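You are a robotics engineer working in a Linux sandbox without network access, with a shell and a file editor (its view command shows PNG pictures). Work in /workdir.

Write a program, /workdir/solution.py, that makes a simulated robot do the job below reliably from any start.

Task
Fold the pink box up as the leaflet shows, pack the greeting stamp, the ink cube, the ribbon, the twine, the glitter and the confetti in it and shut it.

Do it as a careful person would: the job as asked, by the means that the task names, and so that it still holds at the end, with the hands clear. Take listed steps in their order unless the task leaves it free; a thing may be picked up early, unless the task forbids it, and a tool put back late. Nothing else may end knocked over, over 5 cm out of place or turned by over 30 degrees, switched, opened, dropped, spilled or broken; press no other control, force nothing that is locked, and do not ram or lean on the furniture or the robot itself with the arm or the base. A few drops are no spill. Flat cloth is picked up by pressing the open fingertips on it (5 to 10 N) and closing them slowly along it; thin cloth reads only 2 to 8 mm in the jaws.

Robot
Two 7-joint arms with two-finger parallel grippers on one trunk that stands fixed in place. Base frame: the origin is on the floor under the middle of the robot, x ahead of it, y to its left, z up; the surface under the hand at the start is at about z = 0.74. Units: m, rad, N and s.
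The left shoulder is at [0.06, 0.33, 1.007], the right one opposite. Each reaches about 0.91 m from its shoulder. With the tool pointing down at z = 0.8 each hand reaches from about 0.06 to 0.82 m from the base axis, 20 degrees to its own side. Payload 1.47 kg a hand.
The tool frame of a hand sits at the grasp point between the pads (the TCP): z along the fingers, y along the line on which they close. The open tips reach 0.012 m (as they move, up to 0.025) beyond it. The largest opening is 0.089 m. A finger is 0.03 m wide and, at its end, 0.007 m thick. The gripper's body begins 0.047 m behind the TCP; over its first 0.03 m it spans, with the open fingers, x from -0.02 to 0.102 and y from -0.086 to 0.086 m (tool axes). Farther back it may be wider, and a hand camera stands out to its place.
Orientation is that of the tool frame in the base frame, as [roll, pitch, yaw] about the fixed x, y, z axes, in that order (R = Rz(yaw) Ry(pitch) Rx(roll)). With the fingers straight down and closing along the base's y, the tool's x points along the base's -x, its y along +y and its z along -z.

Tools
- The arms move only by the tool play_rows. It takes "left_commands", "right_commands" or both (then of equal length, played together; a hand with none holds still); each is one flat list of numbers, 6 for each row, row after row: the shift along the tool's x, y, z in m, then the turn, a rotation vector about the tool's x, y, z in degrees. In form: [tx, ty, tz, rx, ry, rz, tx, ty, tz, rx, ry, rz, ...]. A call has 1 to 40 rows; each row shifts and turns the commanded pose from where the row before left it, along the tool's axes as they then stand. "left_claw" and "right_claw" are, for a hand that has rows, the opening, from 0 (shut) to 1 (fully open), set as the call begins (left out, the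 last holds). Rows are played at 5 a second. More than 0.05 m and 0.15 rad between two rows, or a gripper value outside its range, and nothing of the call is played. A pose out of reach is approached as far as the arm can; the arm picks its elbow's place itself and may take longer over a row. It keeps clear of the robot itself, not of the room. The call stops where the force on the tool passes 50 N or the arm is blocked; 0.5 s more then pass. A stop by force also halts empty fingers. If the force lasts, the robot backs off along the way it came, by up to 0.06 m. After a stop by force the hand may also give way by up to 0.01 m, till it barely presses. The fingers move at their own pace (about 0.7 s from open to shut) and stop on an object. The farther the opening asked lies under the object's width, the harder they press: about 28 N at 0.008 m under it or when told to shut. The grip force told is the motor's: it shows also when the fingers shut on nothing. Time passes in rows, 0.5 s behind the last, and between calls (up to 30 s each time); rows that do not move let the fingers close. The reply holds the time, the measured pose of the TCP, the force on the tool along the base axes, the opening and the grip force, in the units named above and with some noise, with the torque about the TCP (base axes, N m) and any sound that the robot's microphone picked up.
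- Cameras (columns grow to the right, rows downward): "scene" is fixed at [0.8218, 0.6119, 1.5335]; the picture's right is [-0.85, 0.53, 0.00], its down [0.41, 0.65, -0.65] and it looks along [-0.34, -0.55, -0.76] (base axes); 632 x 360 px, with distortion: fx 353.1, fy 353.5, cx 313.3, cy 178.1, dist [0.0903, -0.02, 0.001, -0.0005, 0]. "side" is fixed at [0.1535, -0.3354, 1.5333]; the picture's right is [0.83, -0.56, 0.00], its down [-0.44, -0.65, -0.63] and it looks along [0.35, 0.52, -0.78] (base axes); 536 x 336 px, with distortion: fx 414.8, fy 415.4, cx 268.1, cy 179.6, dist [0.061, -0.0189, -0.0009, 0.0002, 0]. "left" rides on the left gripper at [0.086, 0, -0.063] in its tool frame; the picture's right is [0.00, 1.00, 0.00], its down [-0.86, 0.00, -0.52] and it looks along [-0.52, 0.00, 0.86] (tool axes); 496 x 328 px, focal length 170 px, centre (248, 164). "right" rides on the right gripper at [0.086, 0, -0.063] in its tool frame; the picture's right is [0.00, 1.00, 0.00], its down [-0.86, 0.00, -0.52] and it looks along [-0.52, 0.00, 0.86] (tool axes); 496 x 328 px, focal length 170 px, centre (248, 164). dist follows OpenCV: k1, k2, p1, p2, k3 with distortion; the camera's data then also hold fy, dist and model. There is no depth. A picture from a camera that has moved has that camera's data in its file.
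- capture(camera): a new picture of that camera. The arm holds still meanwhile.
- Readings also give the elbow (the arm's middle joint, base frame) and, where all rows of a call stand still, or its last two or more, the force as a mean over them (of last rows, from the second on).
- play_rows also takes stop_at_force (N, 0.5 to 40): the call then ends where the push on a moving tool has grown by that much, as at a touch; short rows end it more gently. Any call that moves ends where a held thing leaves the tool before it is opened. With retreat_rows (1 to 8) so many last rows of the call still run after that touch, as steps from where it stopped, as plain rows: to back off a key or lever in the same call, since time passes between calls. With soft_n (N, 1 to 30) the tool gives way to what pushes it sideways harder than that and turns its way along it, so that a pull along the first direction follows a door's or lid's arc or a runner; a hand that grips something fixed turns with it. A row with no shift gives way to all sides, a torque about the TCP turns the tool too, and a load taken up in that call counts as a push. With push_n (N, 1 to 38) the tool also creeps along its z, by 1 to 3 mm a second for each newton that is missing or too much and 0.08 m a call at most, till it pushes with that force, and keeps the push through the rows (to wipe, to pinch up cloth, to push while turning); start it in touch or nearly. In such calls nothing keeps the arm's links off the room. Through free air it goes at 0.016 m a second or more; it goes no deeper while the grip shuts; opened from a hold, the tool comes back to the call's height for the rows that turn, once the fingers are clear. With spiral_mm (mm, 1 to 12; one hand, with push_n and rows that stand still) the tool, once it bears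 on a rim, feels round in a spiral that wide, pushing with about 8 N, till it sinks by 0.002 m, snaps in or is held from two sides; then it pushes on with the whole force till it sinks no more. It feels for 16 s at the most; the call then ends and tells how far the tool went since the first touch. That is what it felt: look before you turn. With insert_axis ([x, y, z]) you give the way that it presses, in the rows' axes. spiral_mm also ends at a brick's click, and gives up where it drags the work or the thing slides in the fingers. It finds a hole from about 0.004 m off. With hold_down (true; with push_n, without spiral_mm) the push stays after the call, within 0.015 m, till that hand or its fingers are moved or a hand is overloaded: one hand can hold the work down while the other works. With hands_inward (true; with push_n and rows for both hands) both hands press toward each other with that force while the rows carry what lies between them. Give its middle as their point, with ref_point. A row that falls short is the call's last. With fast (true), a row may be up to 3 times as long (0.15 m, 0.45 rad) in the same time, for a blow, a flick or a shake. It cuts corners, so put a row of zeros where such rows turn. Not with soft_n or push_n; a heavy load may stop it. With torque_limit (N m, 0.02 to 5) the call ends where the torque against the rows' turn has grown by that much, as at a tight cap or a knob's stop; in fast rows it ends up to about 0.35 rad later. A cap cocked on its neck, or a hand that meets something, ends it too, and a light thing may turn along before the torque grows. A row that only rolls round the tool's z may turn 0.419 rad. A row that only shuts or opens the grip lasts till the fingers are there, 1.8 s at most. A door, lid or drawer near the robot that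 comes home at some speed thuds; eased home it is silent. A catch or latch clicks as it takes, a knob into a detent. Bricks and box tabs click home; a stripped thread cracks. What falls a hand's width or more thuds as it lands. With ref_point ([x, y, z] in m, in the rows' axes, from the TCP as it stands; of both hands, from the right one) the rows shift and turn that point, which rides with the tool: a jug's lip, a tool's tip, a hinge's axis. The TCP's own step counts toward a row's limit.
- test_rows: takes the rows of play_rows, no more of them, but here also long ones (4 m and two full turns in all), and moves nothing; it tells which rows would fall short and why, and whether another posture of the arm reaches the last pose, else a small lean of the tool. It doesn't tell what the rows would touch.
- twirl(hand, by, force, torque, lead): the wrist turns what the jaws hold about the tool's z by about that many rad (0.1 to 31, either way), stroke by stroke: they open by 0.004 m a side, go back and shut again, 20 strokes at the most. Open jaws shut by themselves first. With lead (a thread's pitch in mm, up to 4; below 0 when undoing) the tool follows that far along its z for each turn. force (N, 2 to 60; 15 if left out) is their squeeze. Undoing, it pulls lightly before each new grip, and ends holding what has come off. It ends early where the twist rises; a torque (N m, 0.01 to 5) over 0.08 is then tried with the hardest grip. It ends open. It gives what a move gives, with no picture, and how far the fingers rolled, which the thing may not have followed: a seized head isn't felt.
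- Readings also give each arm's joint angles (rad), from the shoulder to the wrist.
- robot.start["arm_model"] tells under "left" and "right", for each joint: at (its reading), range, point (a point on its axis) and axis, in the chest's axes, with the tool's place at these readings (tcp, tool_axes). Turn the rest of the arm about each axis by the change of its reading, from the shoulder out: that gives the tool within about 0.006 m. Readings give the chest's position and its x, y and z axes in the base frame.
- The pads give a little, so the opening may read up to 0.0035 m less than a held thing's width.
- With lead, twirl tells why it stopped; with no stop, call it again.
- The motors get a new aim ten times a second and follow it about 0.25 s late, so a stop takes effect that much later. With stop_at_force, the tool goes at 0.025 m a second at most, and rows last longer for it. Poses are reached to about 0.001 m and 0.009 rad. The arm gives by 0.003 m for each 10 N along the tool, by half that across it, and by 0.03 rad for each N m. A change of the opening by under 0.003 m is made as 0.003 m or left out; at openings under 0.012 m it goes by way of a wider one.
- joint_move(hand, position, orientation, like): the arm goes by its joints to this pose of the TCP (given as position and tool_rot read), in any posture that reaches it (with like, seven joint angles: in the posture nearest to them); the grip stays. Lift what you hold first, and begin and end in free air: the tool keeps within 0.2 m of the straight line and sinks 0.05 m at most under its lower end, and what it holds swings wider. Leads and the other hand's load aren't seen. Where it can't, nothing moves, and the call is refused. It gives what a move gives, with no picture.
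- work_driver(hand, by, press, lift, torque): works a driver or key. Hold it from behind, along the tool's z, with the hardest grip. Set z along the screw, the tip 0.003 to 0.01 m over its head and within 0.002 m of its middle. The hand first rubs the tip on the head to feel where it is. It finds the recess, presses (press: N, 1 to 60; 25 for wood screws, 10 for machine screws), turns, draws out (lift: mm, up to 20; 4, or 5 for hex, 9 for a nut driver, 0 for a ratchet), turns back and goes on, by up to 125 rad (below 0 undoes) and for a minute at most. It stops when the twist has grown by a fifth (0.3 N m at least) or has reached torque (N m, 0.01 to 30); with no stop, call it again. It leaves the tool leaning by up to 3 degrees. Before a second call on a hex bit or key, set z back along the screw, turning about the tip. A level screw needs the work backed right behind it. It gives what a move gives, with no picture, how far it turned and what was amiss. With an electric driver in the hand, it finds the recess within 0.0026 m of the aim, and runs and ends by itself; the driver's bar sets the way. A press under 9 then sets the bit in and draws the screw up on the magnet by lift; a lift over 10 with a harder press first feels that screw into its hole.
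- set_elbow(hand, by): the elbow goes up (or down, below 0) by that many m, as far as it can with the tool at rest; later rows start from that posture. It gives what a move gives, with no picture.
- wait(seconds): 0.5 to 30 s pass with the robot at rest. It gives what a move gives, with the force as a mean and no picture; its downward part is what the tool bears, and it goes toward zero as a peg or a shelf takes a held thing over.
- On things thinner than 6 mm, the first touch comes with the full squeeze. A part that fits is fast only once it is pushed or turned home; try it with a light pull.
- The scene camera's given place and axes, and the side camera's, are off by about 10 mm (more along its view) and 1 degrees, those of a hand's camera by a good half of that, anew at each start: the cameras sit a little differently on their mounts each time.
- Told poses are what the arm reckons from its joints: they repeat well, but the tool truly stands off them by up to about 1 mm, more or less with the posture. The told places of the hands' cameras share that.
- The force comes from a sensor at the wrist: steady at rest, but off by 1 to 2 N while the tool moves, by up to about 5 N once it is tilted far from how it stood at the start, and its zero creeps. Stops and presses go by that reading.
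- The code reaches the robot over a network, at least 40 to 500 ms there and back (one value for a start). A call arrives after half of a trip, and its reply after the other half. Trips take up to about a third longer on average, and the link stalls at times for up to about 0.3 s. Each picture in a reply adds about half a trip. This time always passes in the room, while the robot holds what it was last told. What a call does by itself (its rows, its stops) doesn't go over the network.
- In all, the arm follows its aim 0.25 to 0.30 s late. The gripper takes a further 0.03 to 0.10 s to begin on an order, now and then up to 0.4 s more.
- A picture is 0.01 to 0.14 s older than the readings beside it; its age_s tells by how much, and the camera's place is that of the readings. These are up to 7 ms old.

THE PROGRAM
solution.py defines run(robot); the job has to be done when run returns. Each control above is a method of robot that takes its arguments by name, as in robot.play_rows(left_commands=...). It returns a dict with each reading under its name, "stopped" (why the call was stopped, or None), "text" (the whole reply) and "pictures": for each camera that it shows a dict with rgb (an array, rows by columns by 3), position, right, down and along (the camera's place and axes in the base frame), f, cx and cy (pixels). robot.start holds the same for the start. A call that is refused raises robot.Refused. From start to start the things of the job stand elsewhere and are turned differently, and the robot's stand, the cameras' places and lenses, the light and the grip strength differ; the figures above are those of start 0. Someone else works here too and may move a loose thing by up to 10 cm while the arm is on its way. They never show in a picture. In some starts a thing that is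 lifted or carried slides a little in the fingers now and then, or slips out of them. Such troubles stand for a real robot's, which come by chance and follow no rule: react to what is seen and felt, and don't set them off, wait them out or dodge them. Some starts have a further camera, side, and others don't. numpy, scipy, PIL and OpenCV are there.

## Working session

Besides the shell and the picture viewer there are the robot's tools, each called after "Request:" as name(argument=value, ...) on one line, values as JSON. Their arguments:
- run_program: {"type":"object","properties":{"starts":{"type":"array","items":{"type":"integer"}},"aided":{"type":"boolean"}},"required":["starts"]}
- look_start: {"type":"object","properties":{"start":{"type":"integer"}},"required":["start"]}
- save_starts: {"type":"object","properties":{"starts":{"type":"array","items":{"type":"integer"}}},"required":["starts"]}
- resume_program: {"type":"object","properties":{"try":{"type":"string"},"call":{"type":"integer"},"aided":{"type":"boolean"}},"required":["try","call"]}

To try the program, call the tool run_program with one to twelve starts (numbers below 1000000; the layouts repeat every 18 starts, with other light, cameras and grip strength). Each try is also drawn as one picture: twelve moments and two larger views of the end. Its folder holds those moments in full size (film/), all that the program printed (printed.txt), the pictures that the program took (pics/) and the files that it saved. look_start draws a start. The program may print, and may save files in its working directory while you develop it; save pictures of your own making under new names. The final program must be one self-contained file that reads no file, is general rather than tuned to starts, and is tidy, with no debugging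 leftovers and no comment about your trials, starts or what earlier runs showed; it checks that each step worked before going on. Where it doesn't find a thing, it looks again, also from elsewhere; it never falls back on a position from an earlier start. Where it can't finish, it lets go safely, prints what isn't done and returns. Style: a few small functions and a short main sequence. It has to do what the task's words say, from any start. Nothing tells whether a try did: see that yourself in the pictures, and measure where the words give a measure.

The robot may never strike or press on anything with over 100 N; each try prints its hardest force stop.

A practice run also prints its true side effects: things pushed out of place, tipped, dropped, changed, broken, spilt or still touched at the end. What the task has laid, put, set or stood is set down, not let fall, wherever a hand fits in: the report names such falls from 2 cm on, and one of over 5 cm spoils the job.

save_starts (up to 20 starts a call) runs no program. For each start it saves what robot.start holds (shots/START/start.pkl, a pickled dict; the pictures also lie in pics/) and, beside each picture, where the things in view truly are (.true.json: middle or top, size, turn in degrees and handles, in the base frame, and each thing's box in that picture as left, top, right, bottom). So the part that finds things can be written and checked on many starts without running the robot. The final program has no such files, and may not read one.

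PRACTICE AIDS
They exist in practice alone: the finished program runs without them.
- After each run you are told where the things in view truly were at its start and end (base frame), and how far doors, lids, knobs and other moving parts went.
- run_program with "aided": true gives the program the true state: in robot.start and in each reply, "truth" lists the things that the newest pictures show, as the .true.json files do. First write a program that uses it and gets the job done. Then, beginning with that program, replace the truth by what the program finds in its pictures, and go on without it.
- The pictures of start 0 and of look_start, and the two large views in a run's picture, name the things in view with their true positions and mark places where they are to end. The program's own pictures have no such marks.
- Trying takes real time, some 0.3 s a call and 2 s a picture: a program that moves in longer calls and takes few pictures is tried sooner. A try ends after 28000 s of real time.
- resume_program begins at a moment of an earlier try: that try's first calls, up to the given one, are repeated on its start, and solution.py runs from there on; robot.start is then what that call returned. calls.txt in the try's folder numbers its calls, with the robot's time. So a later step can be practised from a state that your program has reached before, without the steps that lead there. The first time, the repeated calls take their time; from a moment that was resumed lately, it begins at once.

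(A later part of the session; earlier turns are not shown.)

View /workdir/runs/061_start234/film.png

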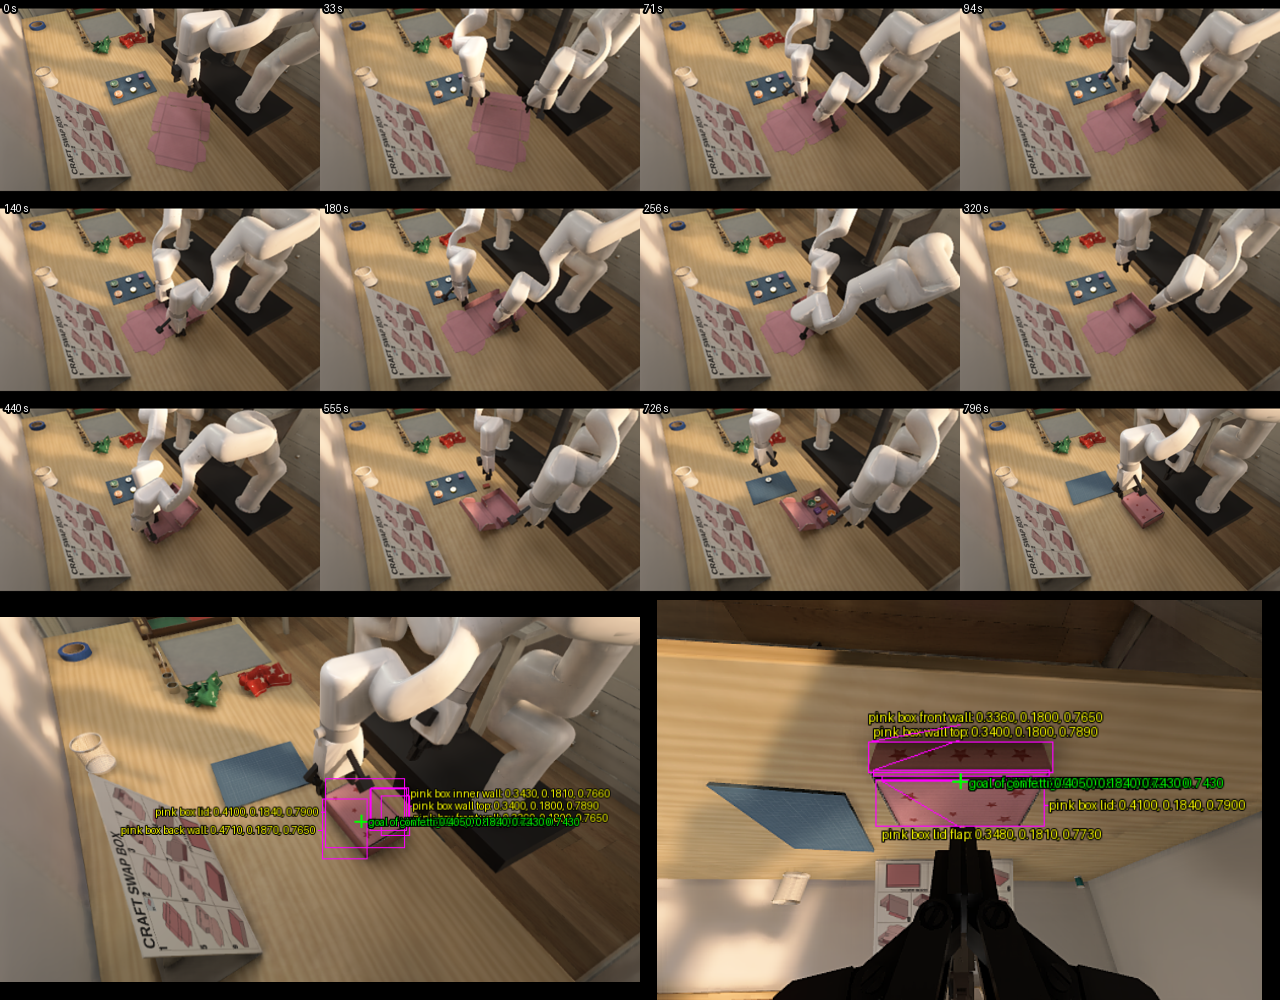

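```bash
cd /workdir && sed -n 1224,1350p solution.py; python3 - <<'E'
import cv2,numpy as np,glob
d='runs/061_start234/pics/'
T=[]
for n in (297,308,310,313,315,327):
    im=cv2.imread(d+'%d_right.png'%n); im=cv2.resize(im,(496,328)); cv2.putText(im,str(n),(4,18),0,0.6,(0,255,255),2); T.append(im)
cv2.imwrite('v/b.png',np.vstack([np.hstack(T[:3]),np.hstack(T[3:])]))
for r in sorted(glob.glob('runs/06[01]_*')):
    P=sorted((int(f.split('/')[-1].split('_')[0]),f.split('_')[-1][0]) for f in glob.glob(r+'/pics/*.png'))
    s=''.join(c for _,c in P)
    runs=max(s.split('l'),key=len)
    print(r,len(runs),s[-30:])
E
```

```text
def take(rig, name, width, camera, tilt):
    """Lower the open jaws round the item, off the box's walls, and close them. Tells whether they hold it."""
    place, _ = rig.loose.pop(name)
    (x, y, top), R = rig.spot(place), tool(camera, tilt, camera)
    by_wall, opening = outside_by(rig, place) < 50, width + (10 if in_box(rig, place) else 20)
    span = np.abs(R[:2, :2]) @ [15, opening / 2 + 7]
    if in_box(rig, place):
        x, y = np.clip([x, y], span - [93, 54], [93, 59] - span)
    elif abs(y) < 80:
        x = np.sign(x) * max(abs(x), 107 + span[0])

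    def tips(z):
        return tip_at([x, y, z + 15 * sin(abs(tilt))], R, opening)

    rig.travel({RIGHT: tips(90)}, {RIGHT: opening})
    rig.go(RIGHT, [tips(56 if by_wall else top + 8)])
    if not rig.go(RIGHT, [tips(top - 8)], step=4, stop_at_force=3):
        rig.go(RIGHT, [tips(top - 20)], step=1.5, stop_at_force=2)
        rig.nudge(RIGHT, (tip_length(width) - tip_length(opening) + 2.5) * Z)
        rig.grip(RIGHT, width - 8)
        if abs(rig.opening(RIGHT) - width) < 5:
            return True
        rig.grip(RIGHT, opening)
    rig.go(RIGHT, [tips(100)])
    return False


def pick_up(rig, name):
    """Take the item from above. Tells the width and the hand's tilt, or None if it has to be found anew."""
    if not rig.loose.get(name):
        find_item(rig, name)
    for _ in range(3):
        width, camera, tilt = plan_grasp(rig, name)
        place, yaw = rig.loose[name]
        above = tip_at([*rig.spot(place)[:2], 100], tool(camera, tilt, camera), width)
        rig.travel({RIGHT: above}, {RIGHT: width + 40})
        seen = rig.loose[name] = sight(rig, rig.view(RIGHT), name, place, 80)
        if not seen:
            return None
        if np.linalg.norm(seen[0] - place) < 15 and abs(wrap(4 * (seen[1] - yaw))) < 30:
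            break
    return (width, tilt) if take(rig, name, width, camera, tilt) else None


def lay_flat(rig, width):
    """Beside the box, lean an item that is held on edge so far over that it settles on its face."""
    y = max((-25, 10, 45), key=lambda y: rig.table.room(rig.point([160, y, 0]))[0])
    way = [tip_at([150, y, z], tool(180, -45, 180), width) for z in (95, 45, 0)]
    rig.parted = rig.point([160, y, 0])
    rig.travel({RIGHT: way[0]})
    rig.go(RIGHT, way[:2])
    rig.touch(RIGHT, way[2])
    rig.grip(RIGHT, width + 20)
    rig.go(RIGHT, [backed(rig.pose(RIGHT), 50), way[0]])


def pick_up_fallen(rig, name):
    """Look where the item left the jaws and take it as it lies. Tells what pick_up tells."""
    views = []
    for aside, turn in ((35, 135), (-35, 135), (-35, -45), (35, -45)):
        rig.travel({RIGHT: overlooking(rig, rig.parted + aside * Y, turn)}, {RIGHT: FULL_OPENING})
        views.append(rig.view(RIGHT))
    score, place, yaw, on_edge = match_fallen(rig, views, name, rig.parted)
    if score < 0.35:
        rig.parted = rig.parted if in_box(rig, rig.parted) else None
        return None
    rig.parted, rig.loose[name] = place, (place, yaw)
    width, camera, tilt = plan_grasp(rig, name, on_edge)
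    if take(rig, name, width, camera, tilt):
        return lay_flat(rig, width) if on_edge else (width, tilt)
    return None


def put_in(rig, name, width, tilt):
    """Carry the item low over the side wall and set it down in its place. Tells whether it got there."""
    R, (x, y) = tool(270, tilt, 270), ITEMS[name][4]

    def at(x, y, z):
        return tip_at([x, y, z + 15 * sin(abs(tilt))], R, width)

    def held():
        return rig.opening(RIGHT) > width - 5

    p, Q = rig.pose(RIGHT)
    rig.parted = rig.point([x, y, 0])
    rig.go(RIGHT, [(np.array([*p[:2], at(0, 0, 62)[0][2]]), Q)])
    if p[0] > 100 and held():
        rig.travel({RIGHT: at(190, 3, 62)})
        if held():
            rig.go(RIGHT, [at(max(x, 60), 3, 62), at(x, y, 62)])
    if held():
        rig.approach({RIGHT: at(x, y, 62)})
        rig.go(RIGHT, [at(x, y, 62)])
    for aside in np.sign(y) * np.array([0, 6, -6, 12, -12]):  # it may have slid in the jaws
        if not held():
            return False
        if not rig.go(RIGHT, [at(x, y + aside, 55), at(x, y + aside, 16)], step=4, stop_at_force=3):
            rig.touch(RIGHT, at(x, y + aside, -3))
            arrived = held()
            rig.grip(RIGHT, width + 7)
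            rig.go(RIGHT, [at(x, y + aside, 90), at(190, 0, 100)])
            return arrived
        rig.go(RIGHT, [at(x, y + aside, 62)])
    raise Failed(f'there is no room for the {name}')


def pack_item(rig, name):
    rig.parted = None
    for _ in range(7):
        grasp = pick_up(rig, name) if rig.parted is None else pick_up_fallen(rig, name)
        if grasp and put_in(rig, name, *grasp):
            return
    if rig.parted is None or not in_box(rig, rig.parted):
        raise Failed(f'the {name} could not be packed')
    print(f'The {name} slipped from the jaws over the box and could not be taken up again.')


def pack(rig):
    for name in ITEMS:
        pack_item(rig, name)
        rig.packed.add(name)
        rig.box['packed'] = 1
        if (np.abs(place_of(rig.box) - best_place(rig.table, PACKING)) > [25, 20, 7]).any():
            set_tray_down(rig)


# ---------------------------------------------------------------- shutting the lid
runs/060_start212 17 lllllllrrrrrrrrrrrrrrrrrlrlrlr
runs/060_start213 13 rrrrlllllllrrrrrrrrrrrrrlrlrlr
runs/060_start214 13 rrrrlllllllrrrrrrrrrrrrrlrlrlr
runs/060_start215 15 rrlllllllrrrrrrrrrrrrrrrlrlrlr
runs/060_start216 13 rrrrlllllllrrrrrrrrrrrrrlrlrlr
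runs/060_start217 13 rrrrlllllllrrrrrrrrrrrrrlrlrlr
runs/060_start218 13 rrrrlllllllrrrrrrrrrrrrrlrlrlr
runs/060_start219 13 rrrrlllllllrrrrrrrrrrrrrlrlrlr
runs/060_start220 13 rrrrlllllllrrrrrrrrrrrrrlrlrlr
runs/060_start221 13 rrrrlllllllrrrrrrrrrrrrrlrlrlr
runs/060_start222 13 rrrrlllllllrrrrrrrrrrrrrlrlrlr
runs/060_start223 13 rrrrlllllllrrrrrrrrrrrrrlrlrlr
runs/061_start224 13 rrrrlllllllrrrrrrrrrrrrrlrlrlr
runs/061_start225 13 rrrrlllllllrrrrrrrrrrrrrlrlrlr
runs/061_start226 13 rrrrlllllllrrrrrrrrrrrrrlrlrlr
runs/061_start227 13 rrrrlllllllrrrrrrrrrrrrrlrlrlr
runs/061_start228 15 rrlllllllrrrrrrrrrrrrrrrlrlrlr
runs/061_start229 13 rrrrlllllllrrrrrrrrrrrrrlrlrlr
runs/061_start230 13 rrrrlllllllrrrrrrrrrrrrrlrlrlr
runs/061_start231 15 rrlllllllrrrrrrrrrrrrrrrlrlrlr
runs/061_start232 13 rrrrlllllllrrrrrrrrrrrrrlrlrlr
runs/061_start233 13 rrrrlllllllrrrrrrrrrrrrrlrlrlr
runs/061_start234 17 lllllllrrrrrrrrrrrrrrrrrlrlrlr
runs/061_start235 13 rrrrlllllllrrrrrrrrrrrrrlrlrlr
```

View /workdir/v/b.png

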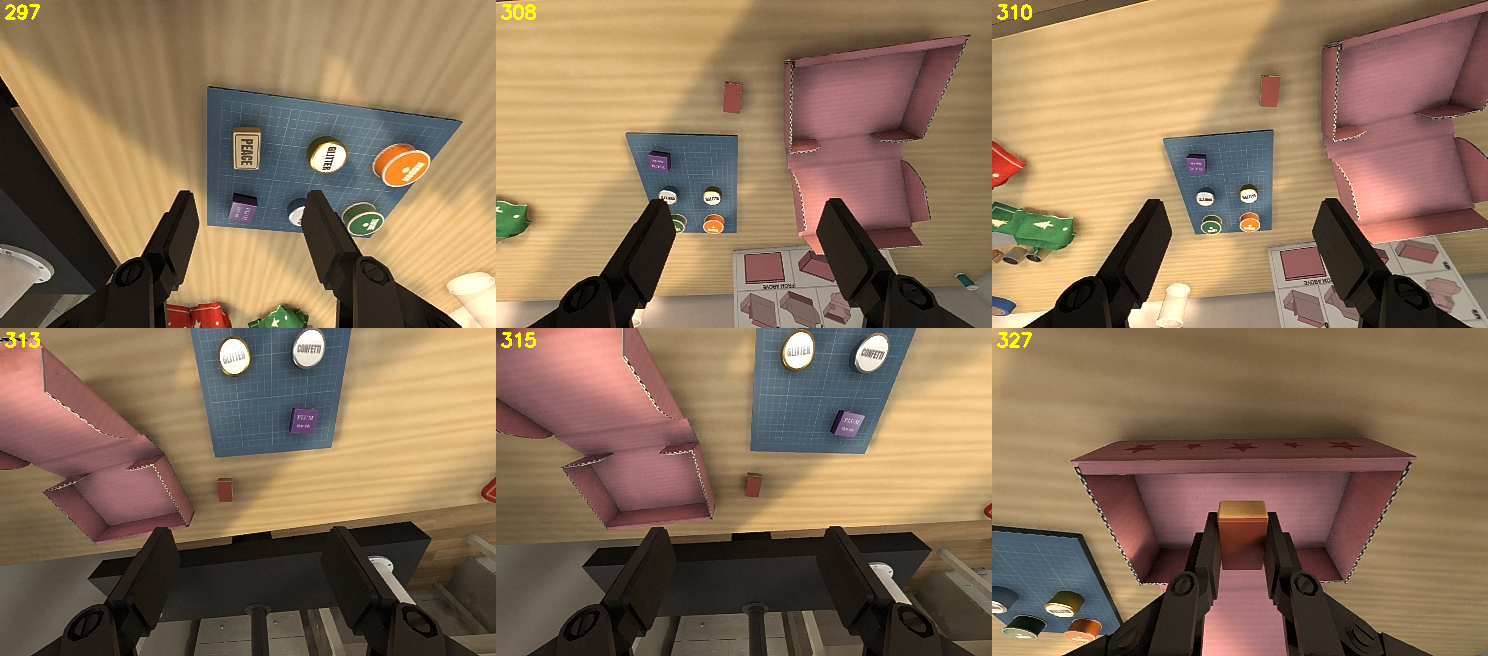

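```bash
cd /workdir && python3 - <<'E'
import cv2,numpy as np,glob
rows=[]
for r in ('060_start212','060_start215','061_start228','061_start231'):
    P=sorted((int(f.split('/')[-1].split('_')[0]),f.split('_')[-1][0],f) for f in glob.glob('runs/'+r+'/pics/*.png'))
    s=''.join(c for _,c,_ in P); run=max(s.split('l'),key=len); i=s.index(run)
    T=[]
    for n,_,f in P[i:i+len(run)]:
        im=cv2.resize(cv2.imread(f),(248,164),interpolation=cv2.INTER_AREA); cv2.putText(im,r[-3:]+':%d'%n,(3,14),0,0.45,(0,255,255),1); T.append(im)
    while len(T)<18: T.append(T[0]*0)
    rows.append(np.vstack([np.hstack(T[k:k+6]) for k in (0,6,12)]))
cv2.imwrite('v/c.png',np.vstack(rows[:2])); cv2.imwrite('v/d.png',np.vstack(rows[2:]))
E
```

```text
(no output)
```

View /workdir/v/c.png

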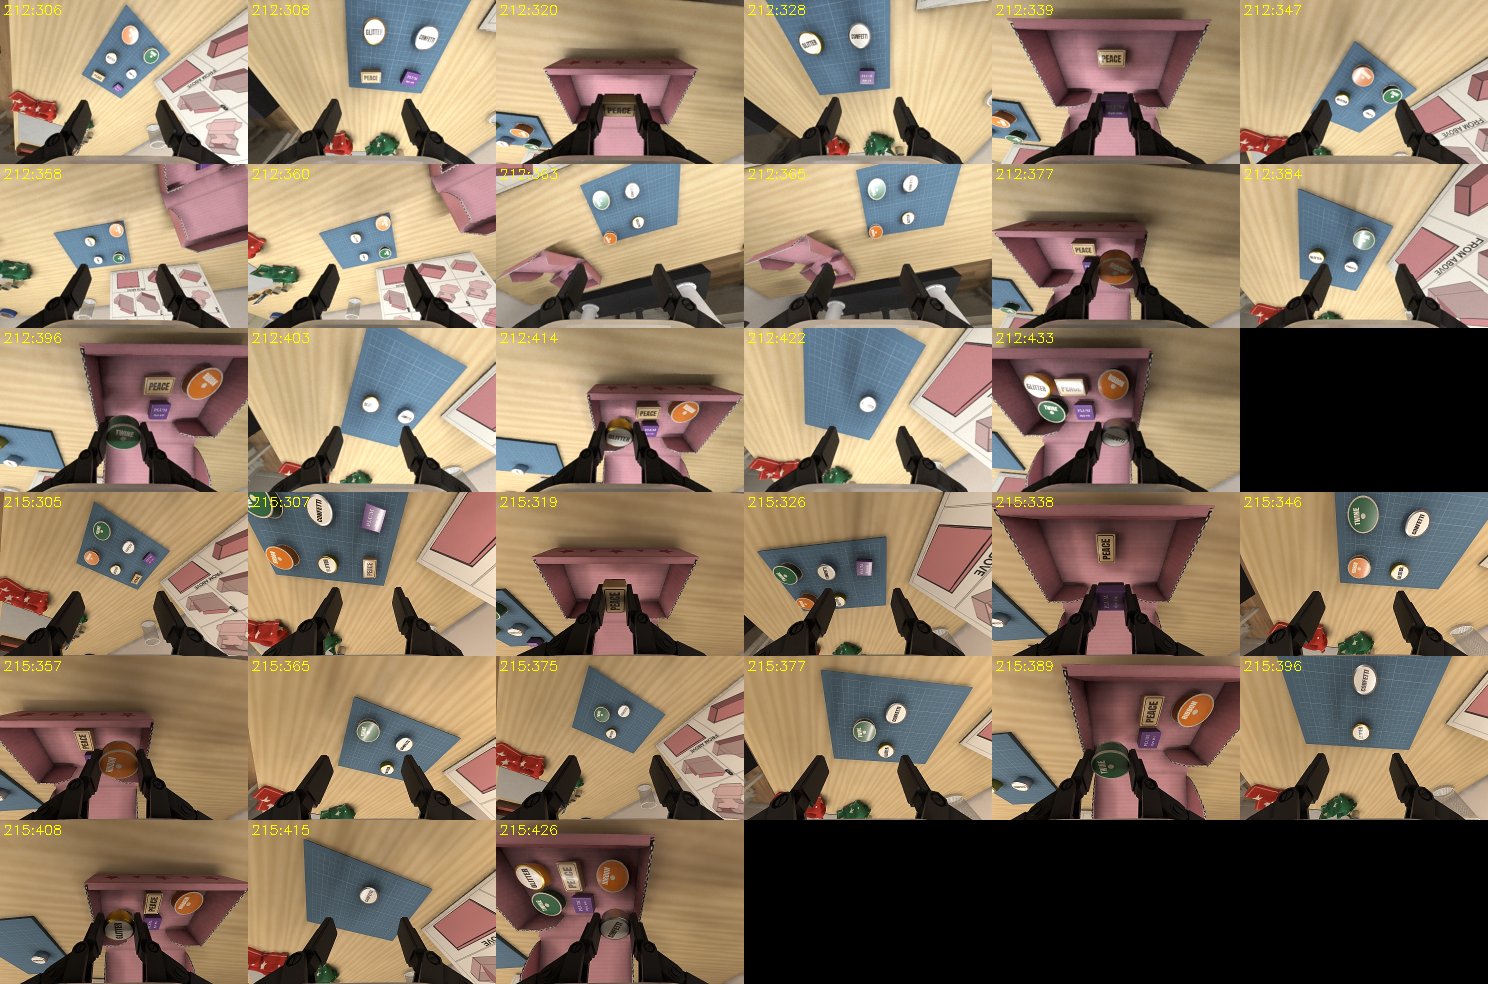

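View /workdir/v/d.png

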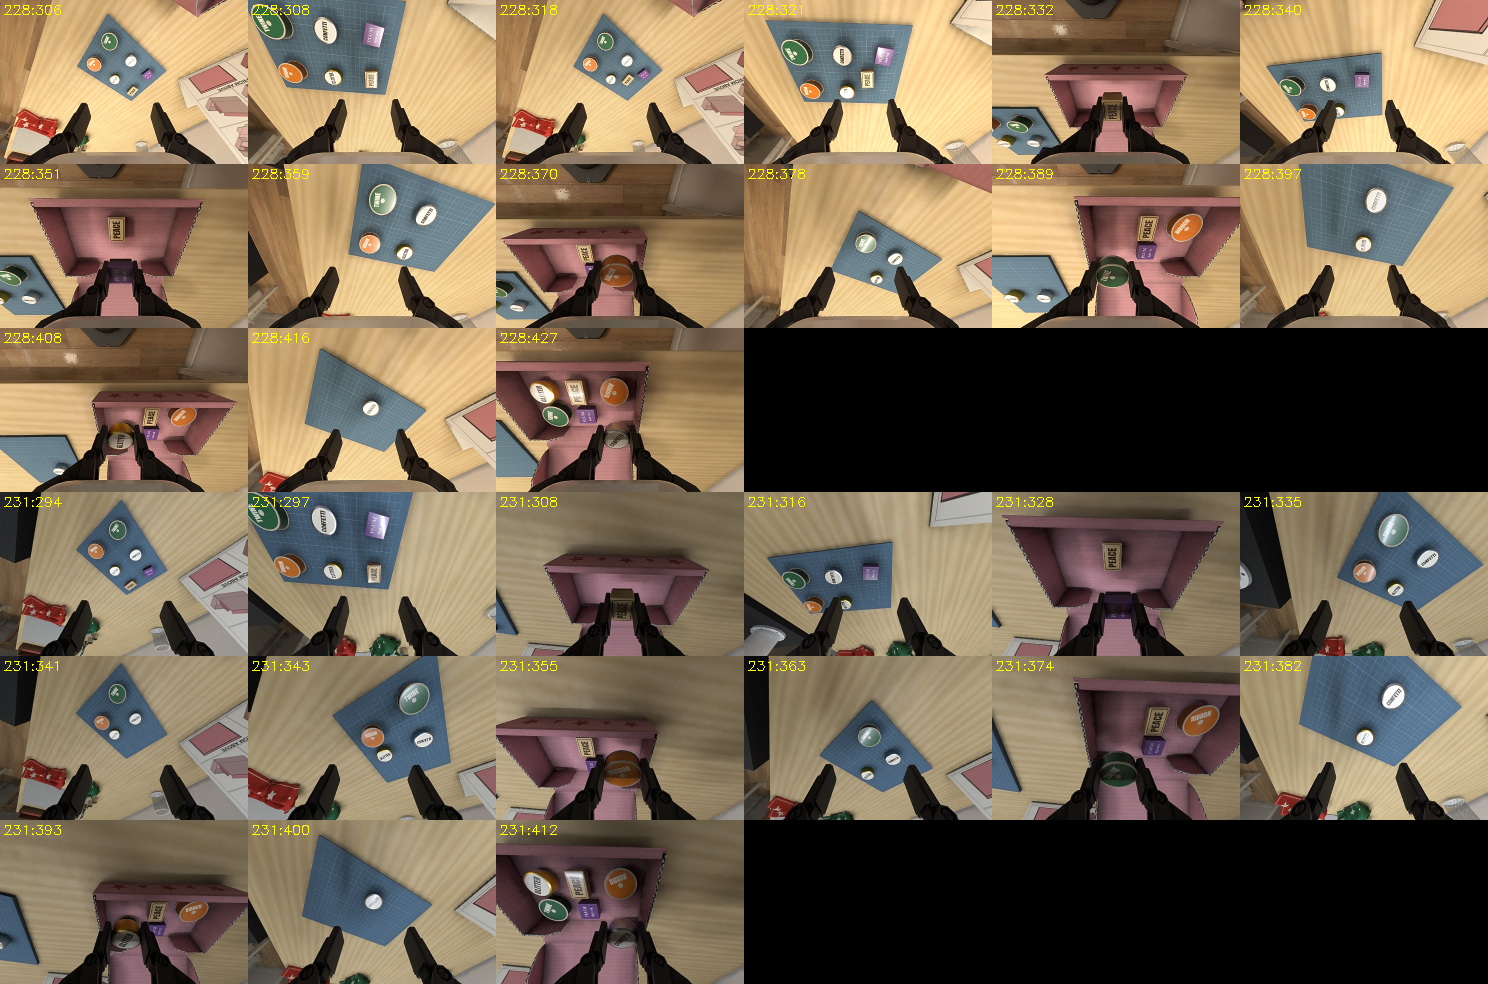

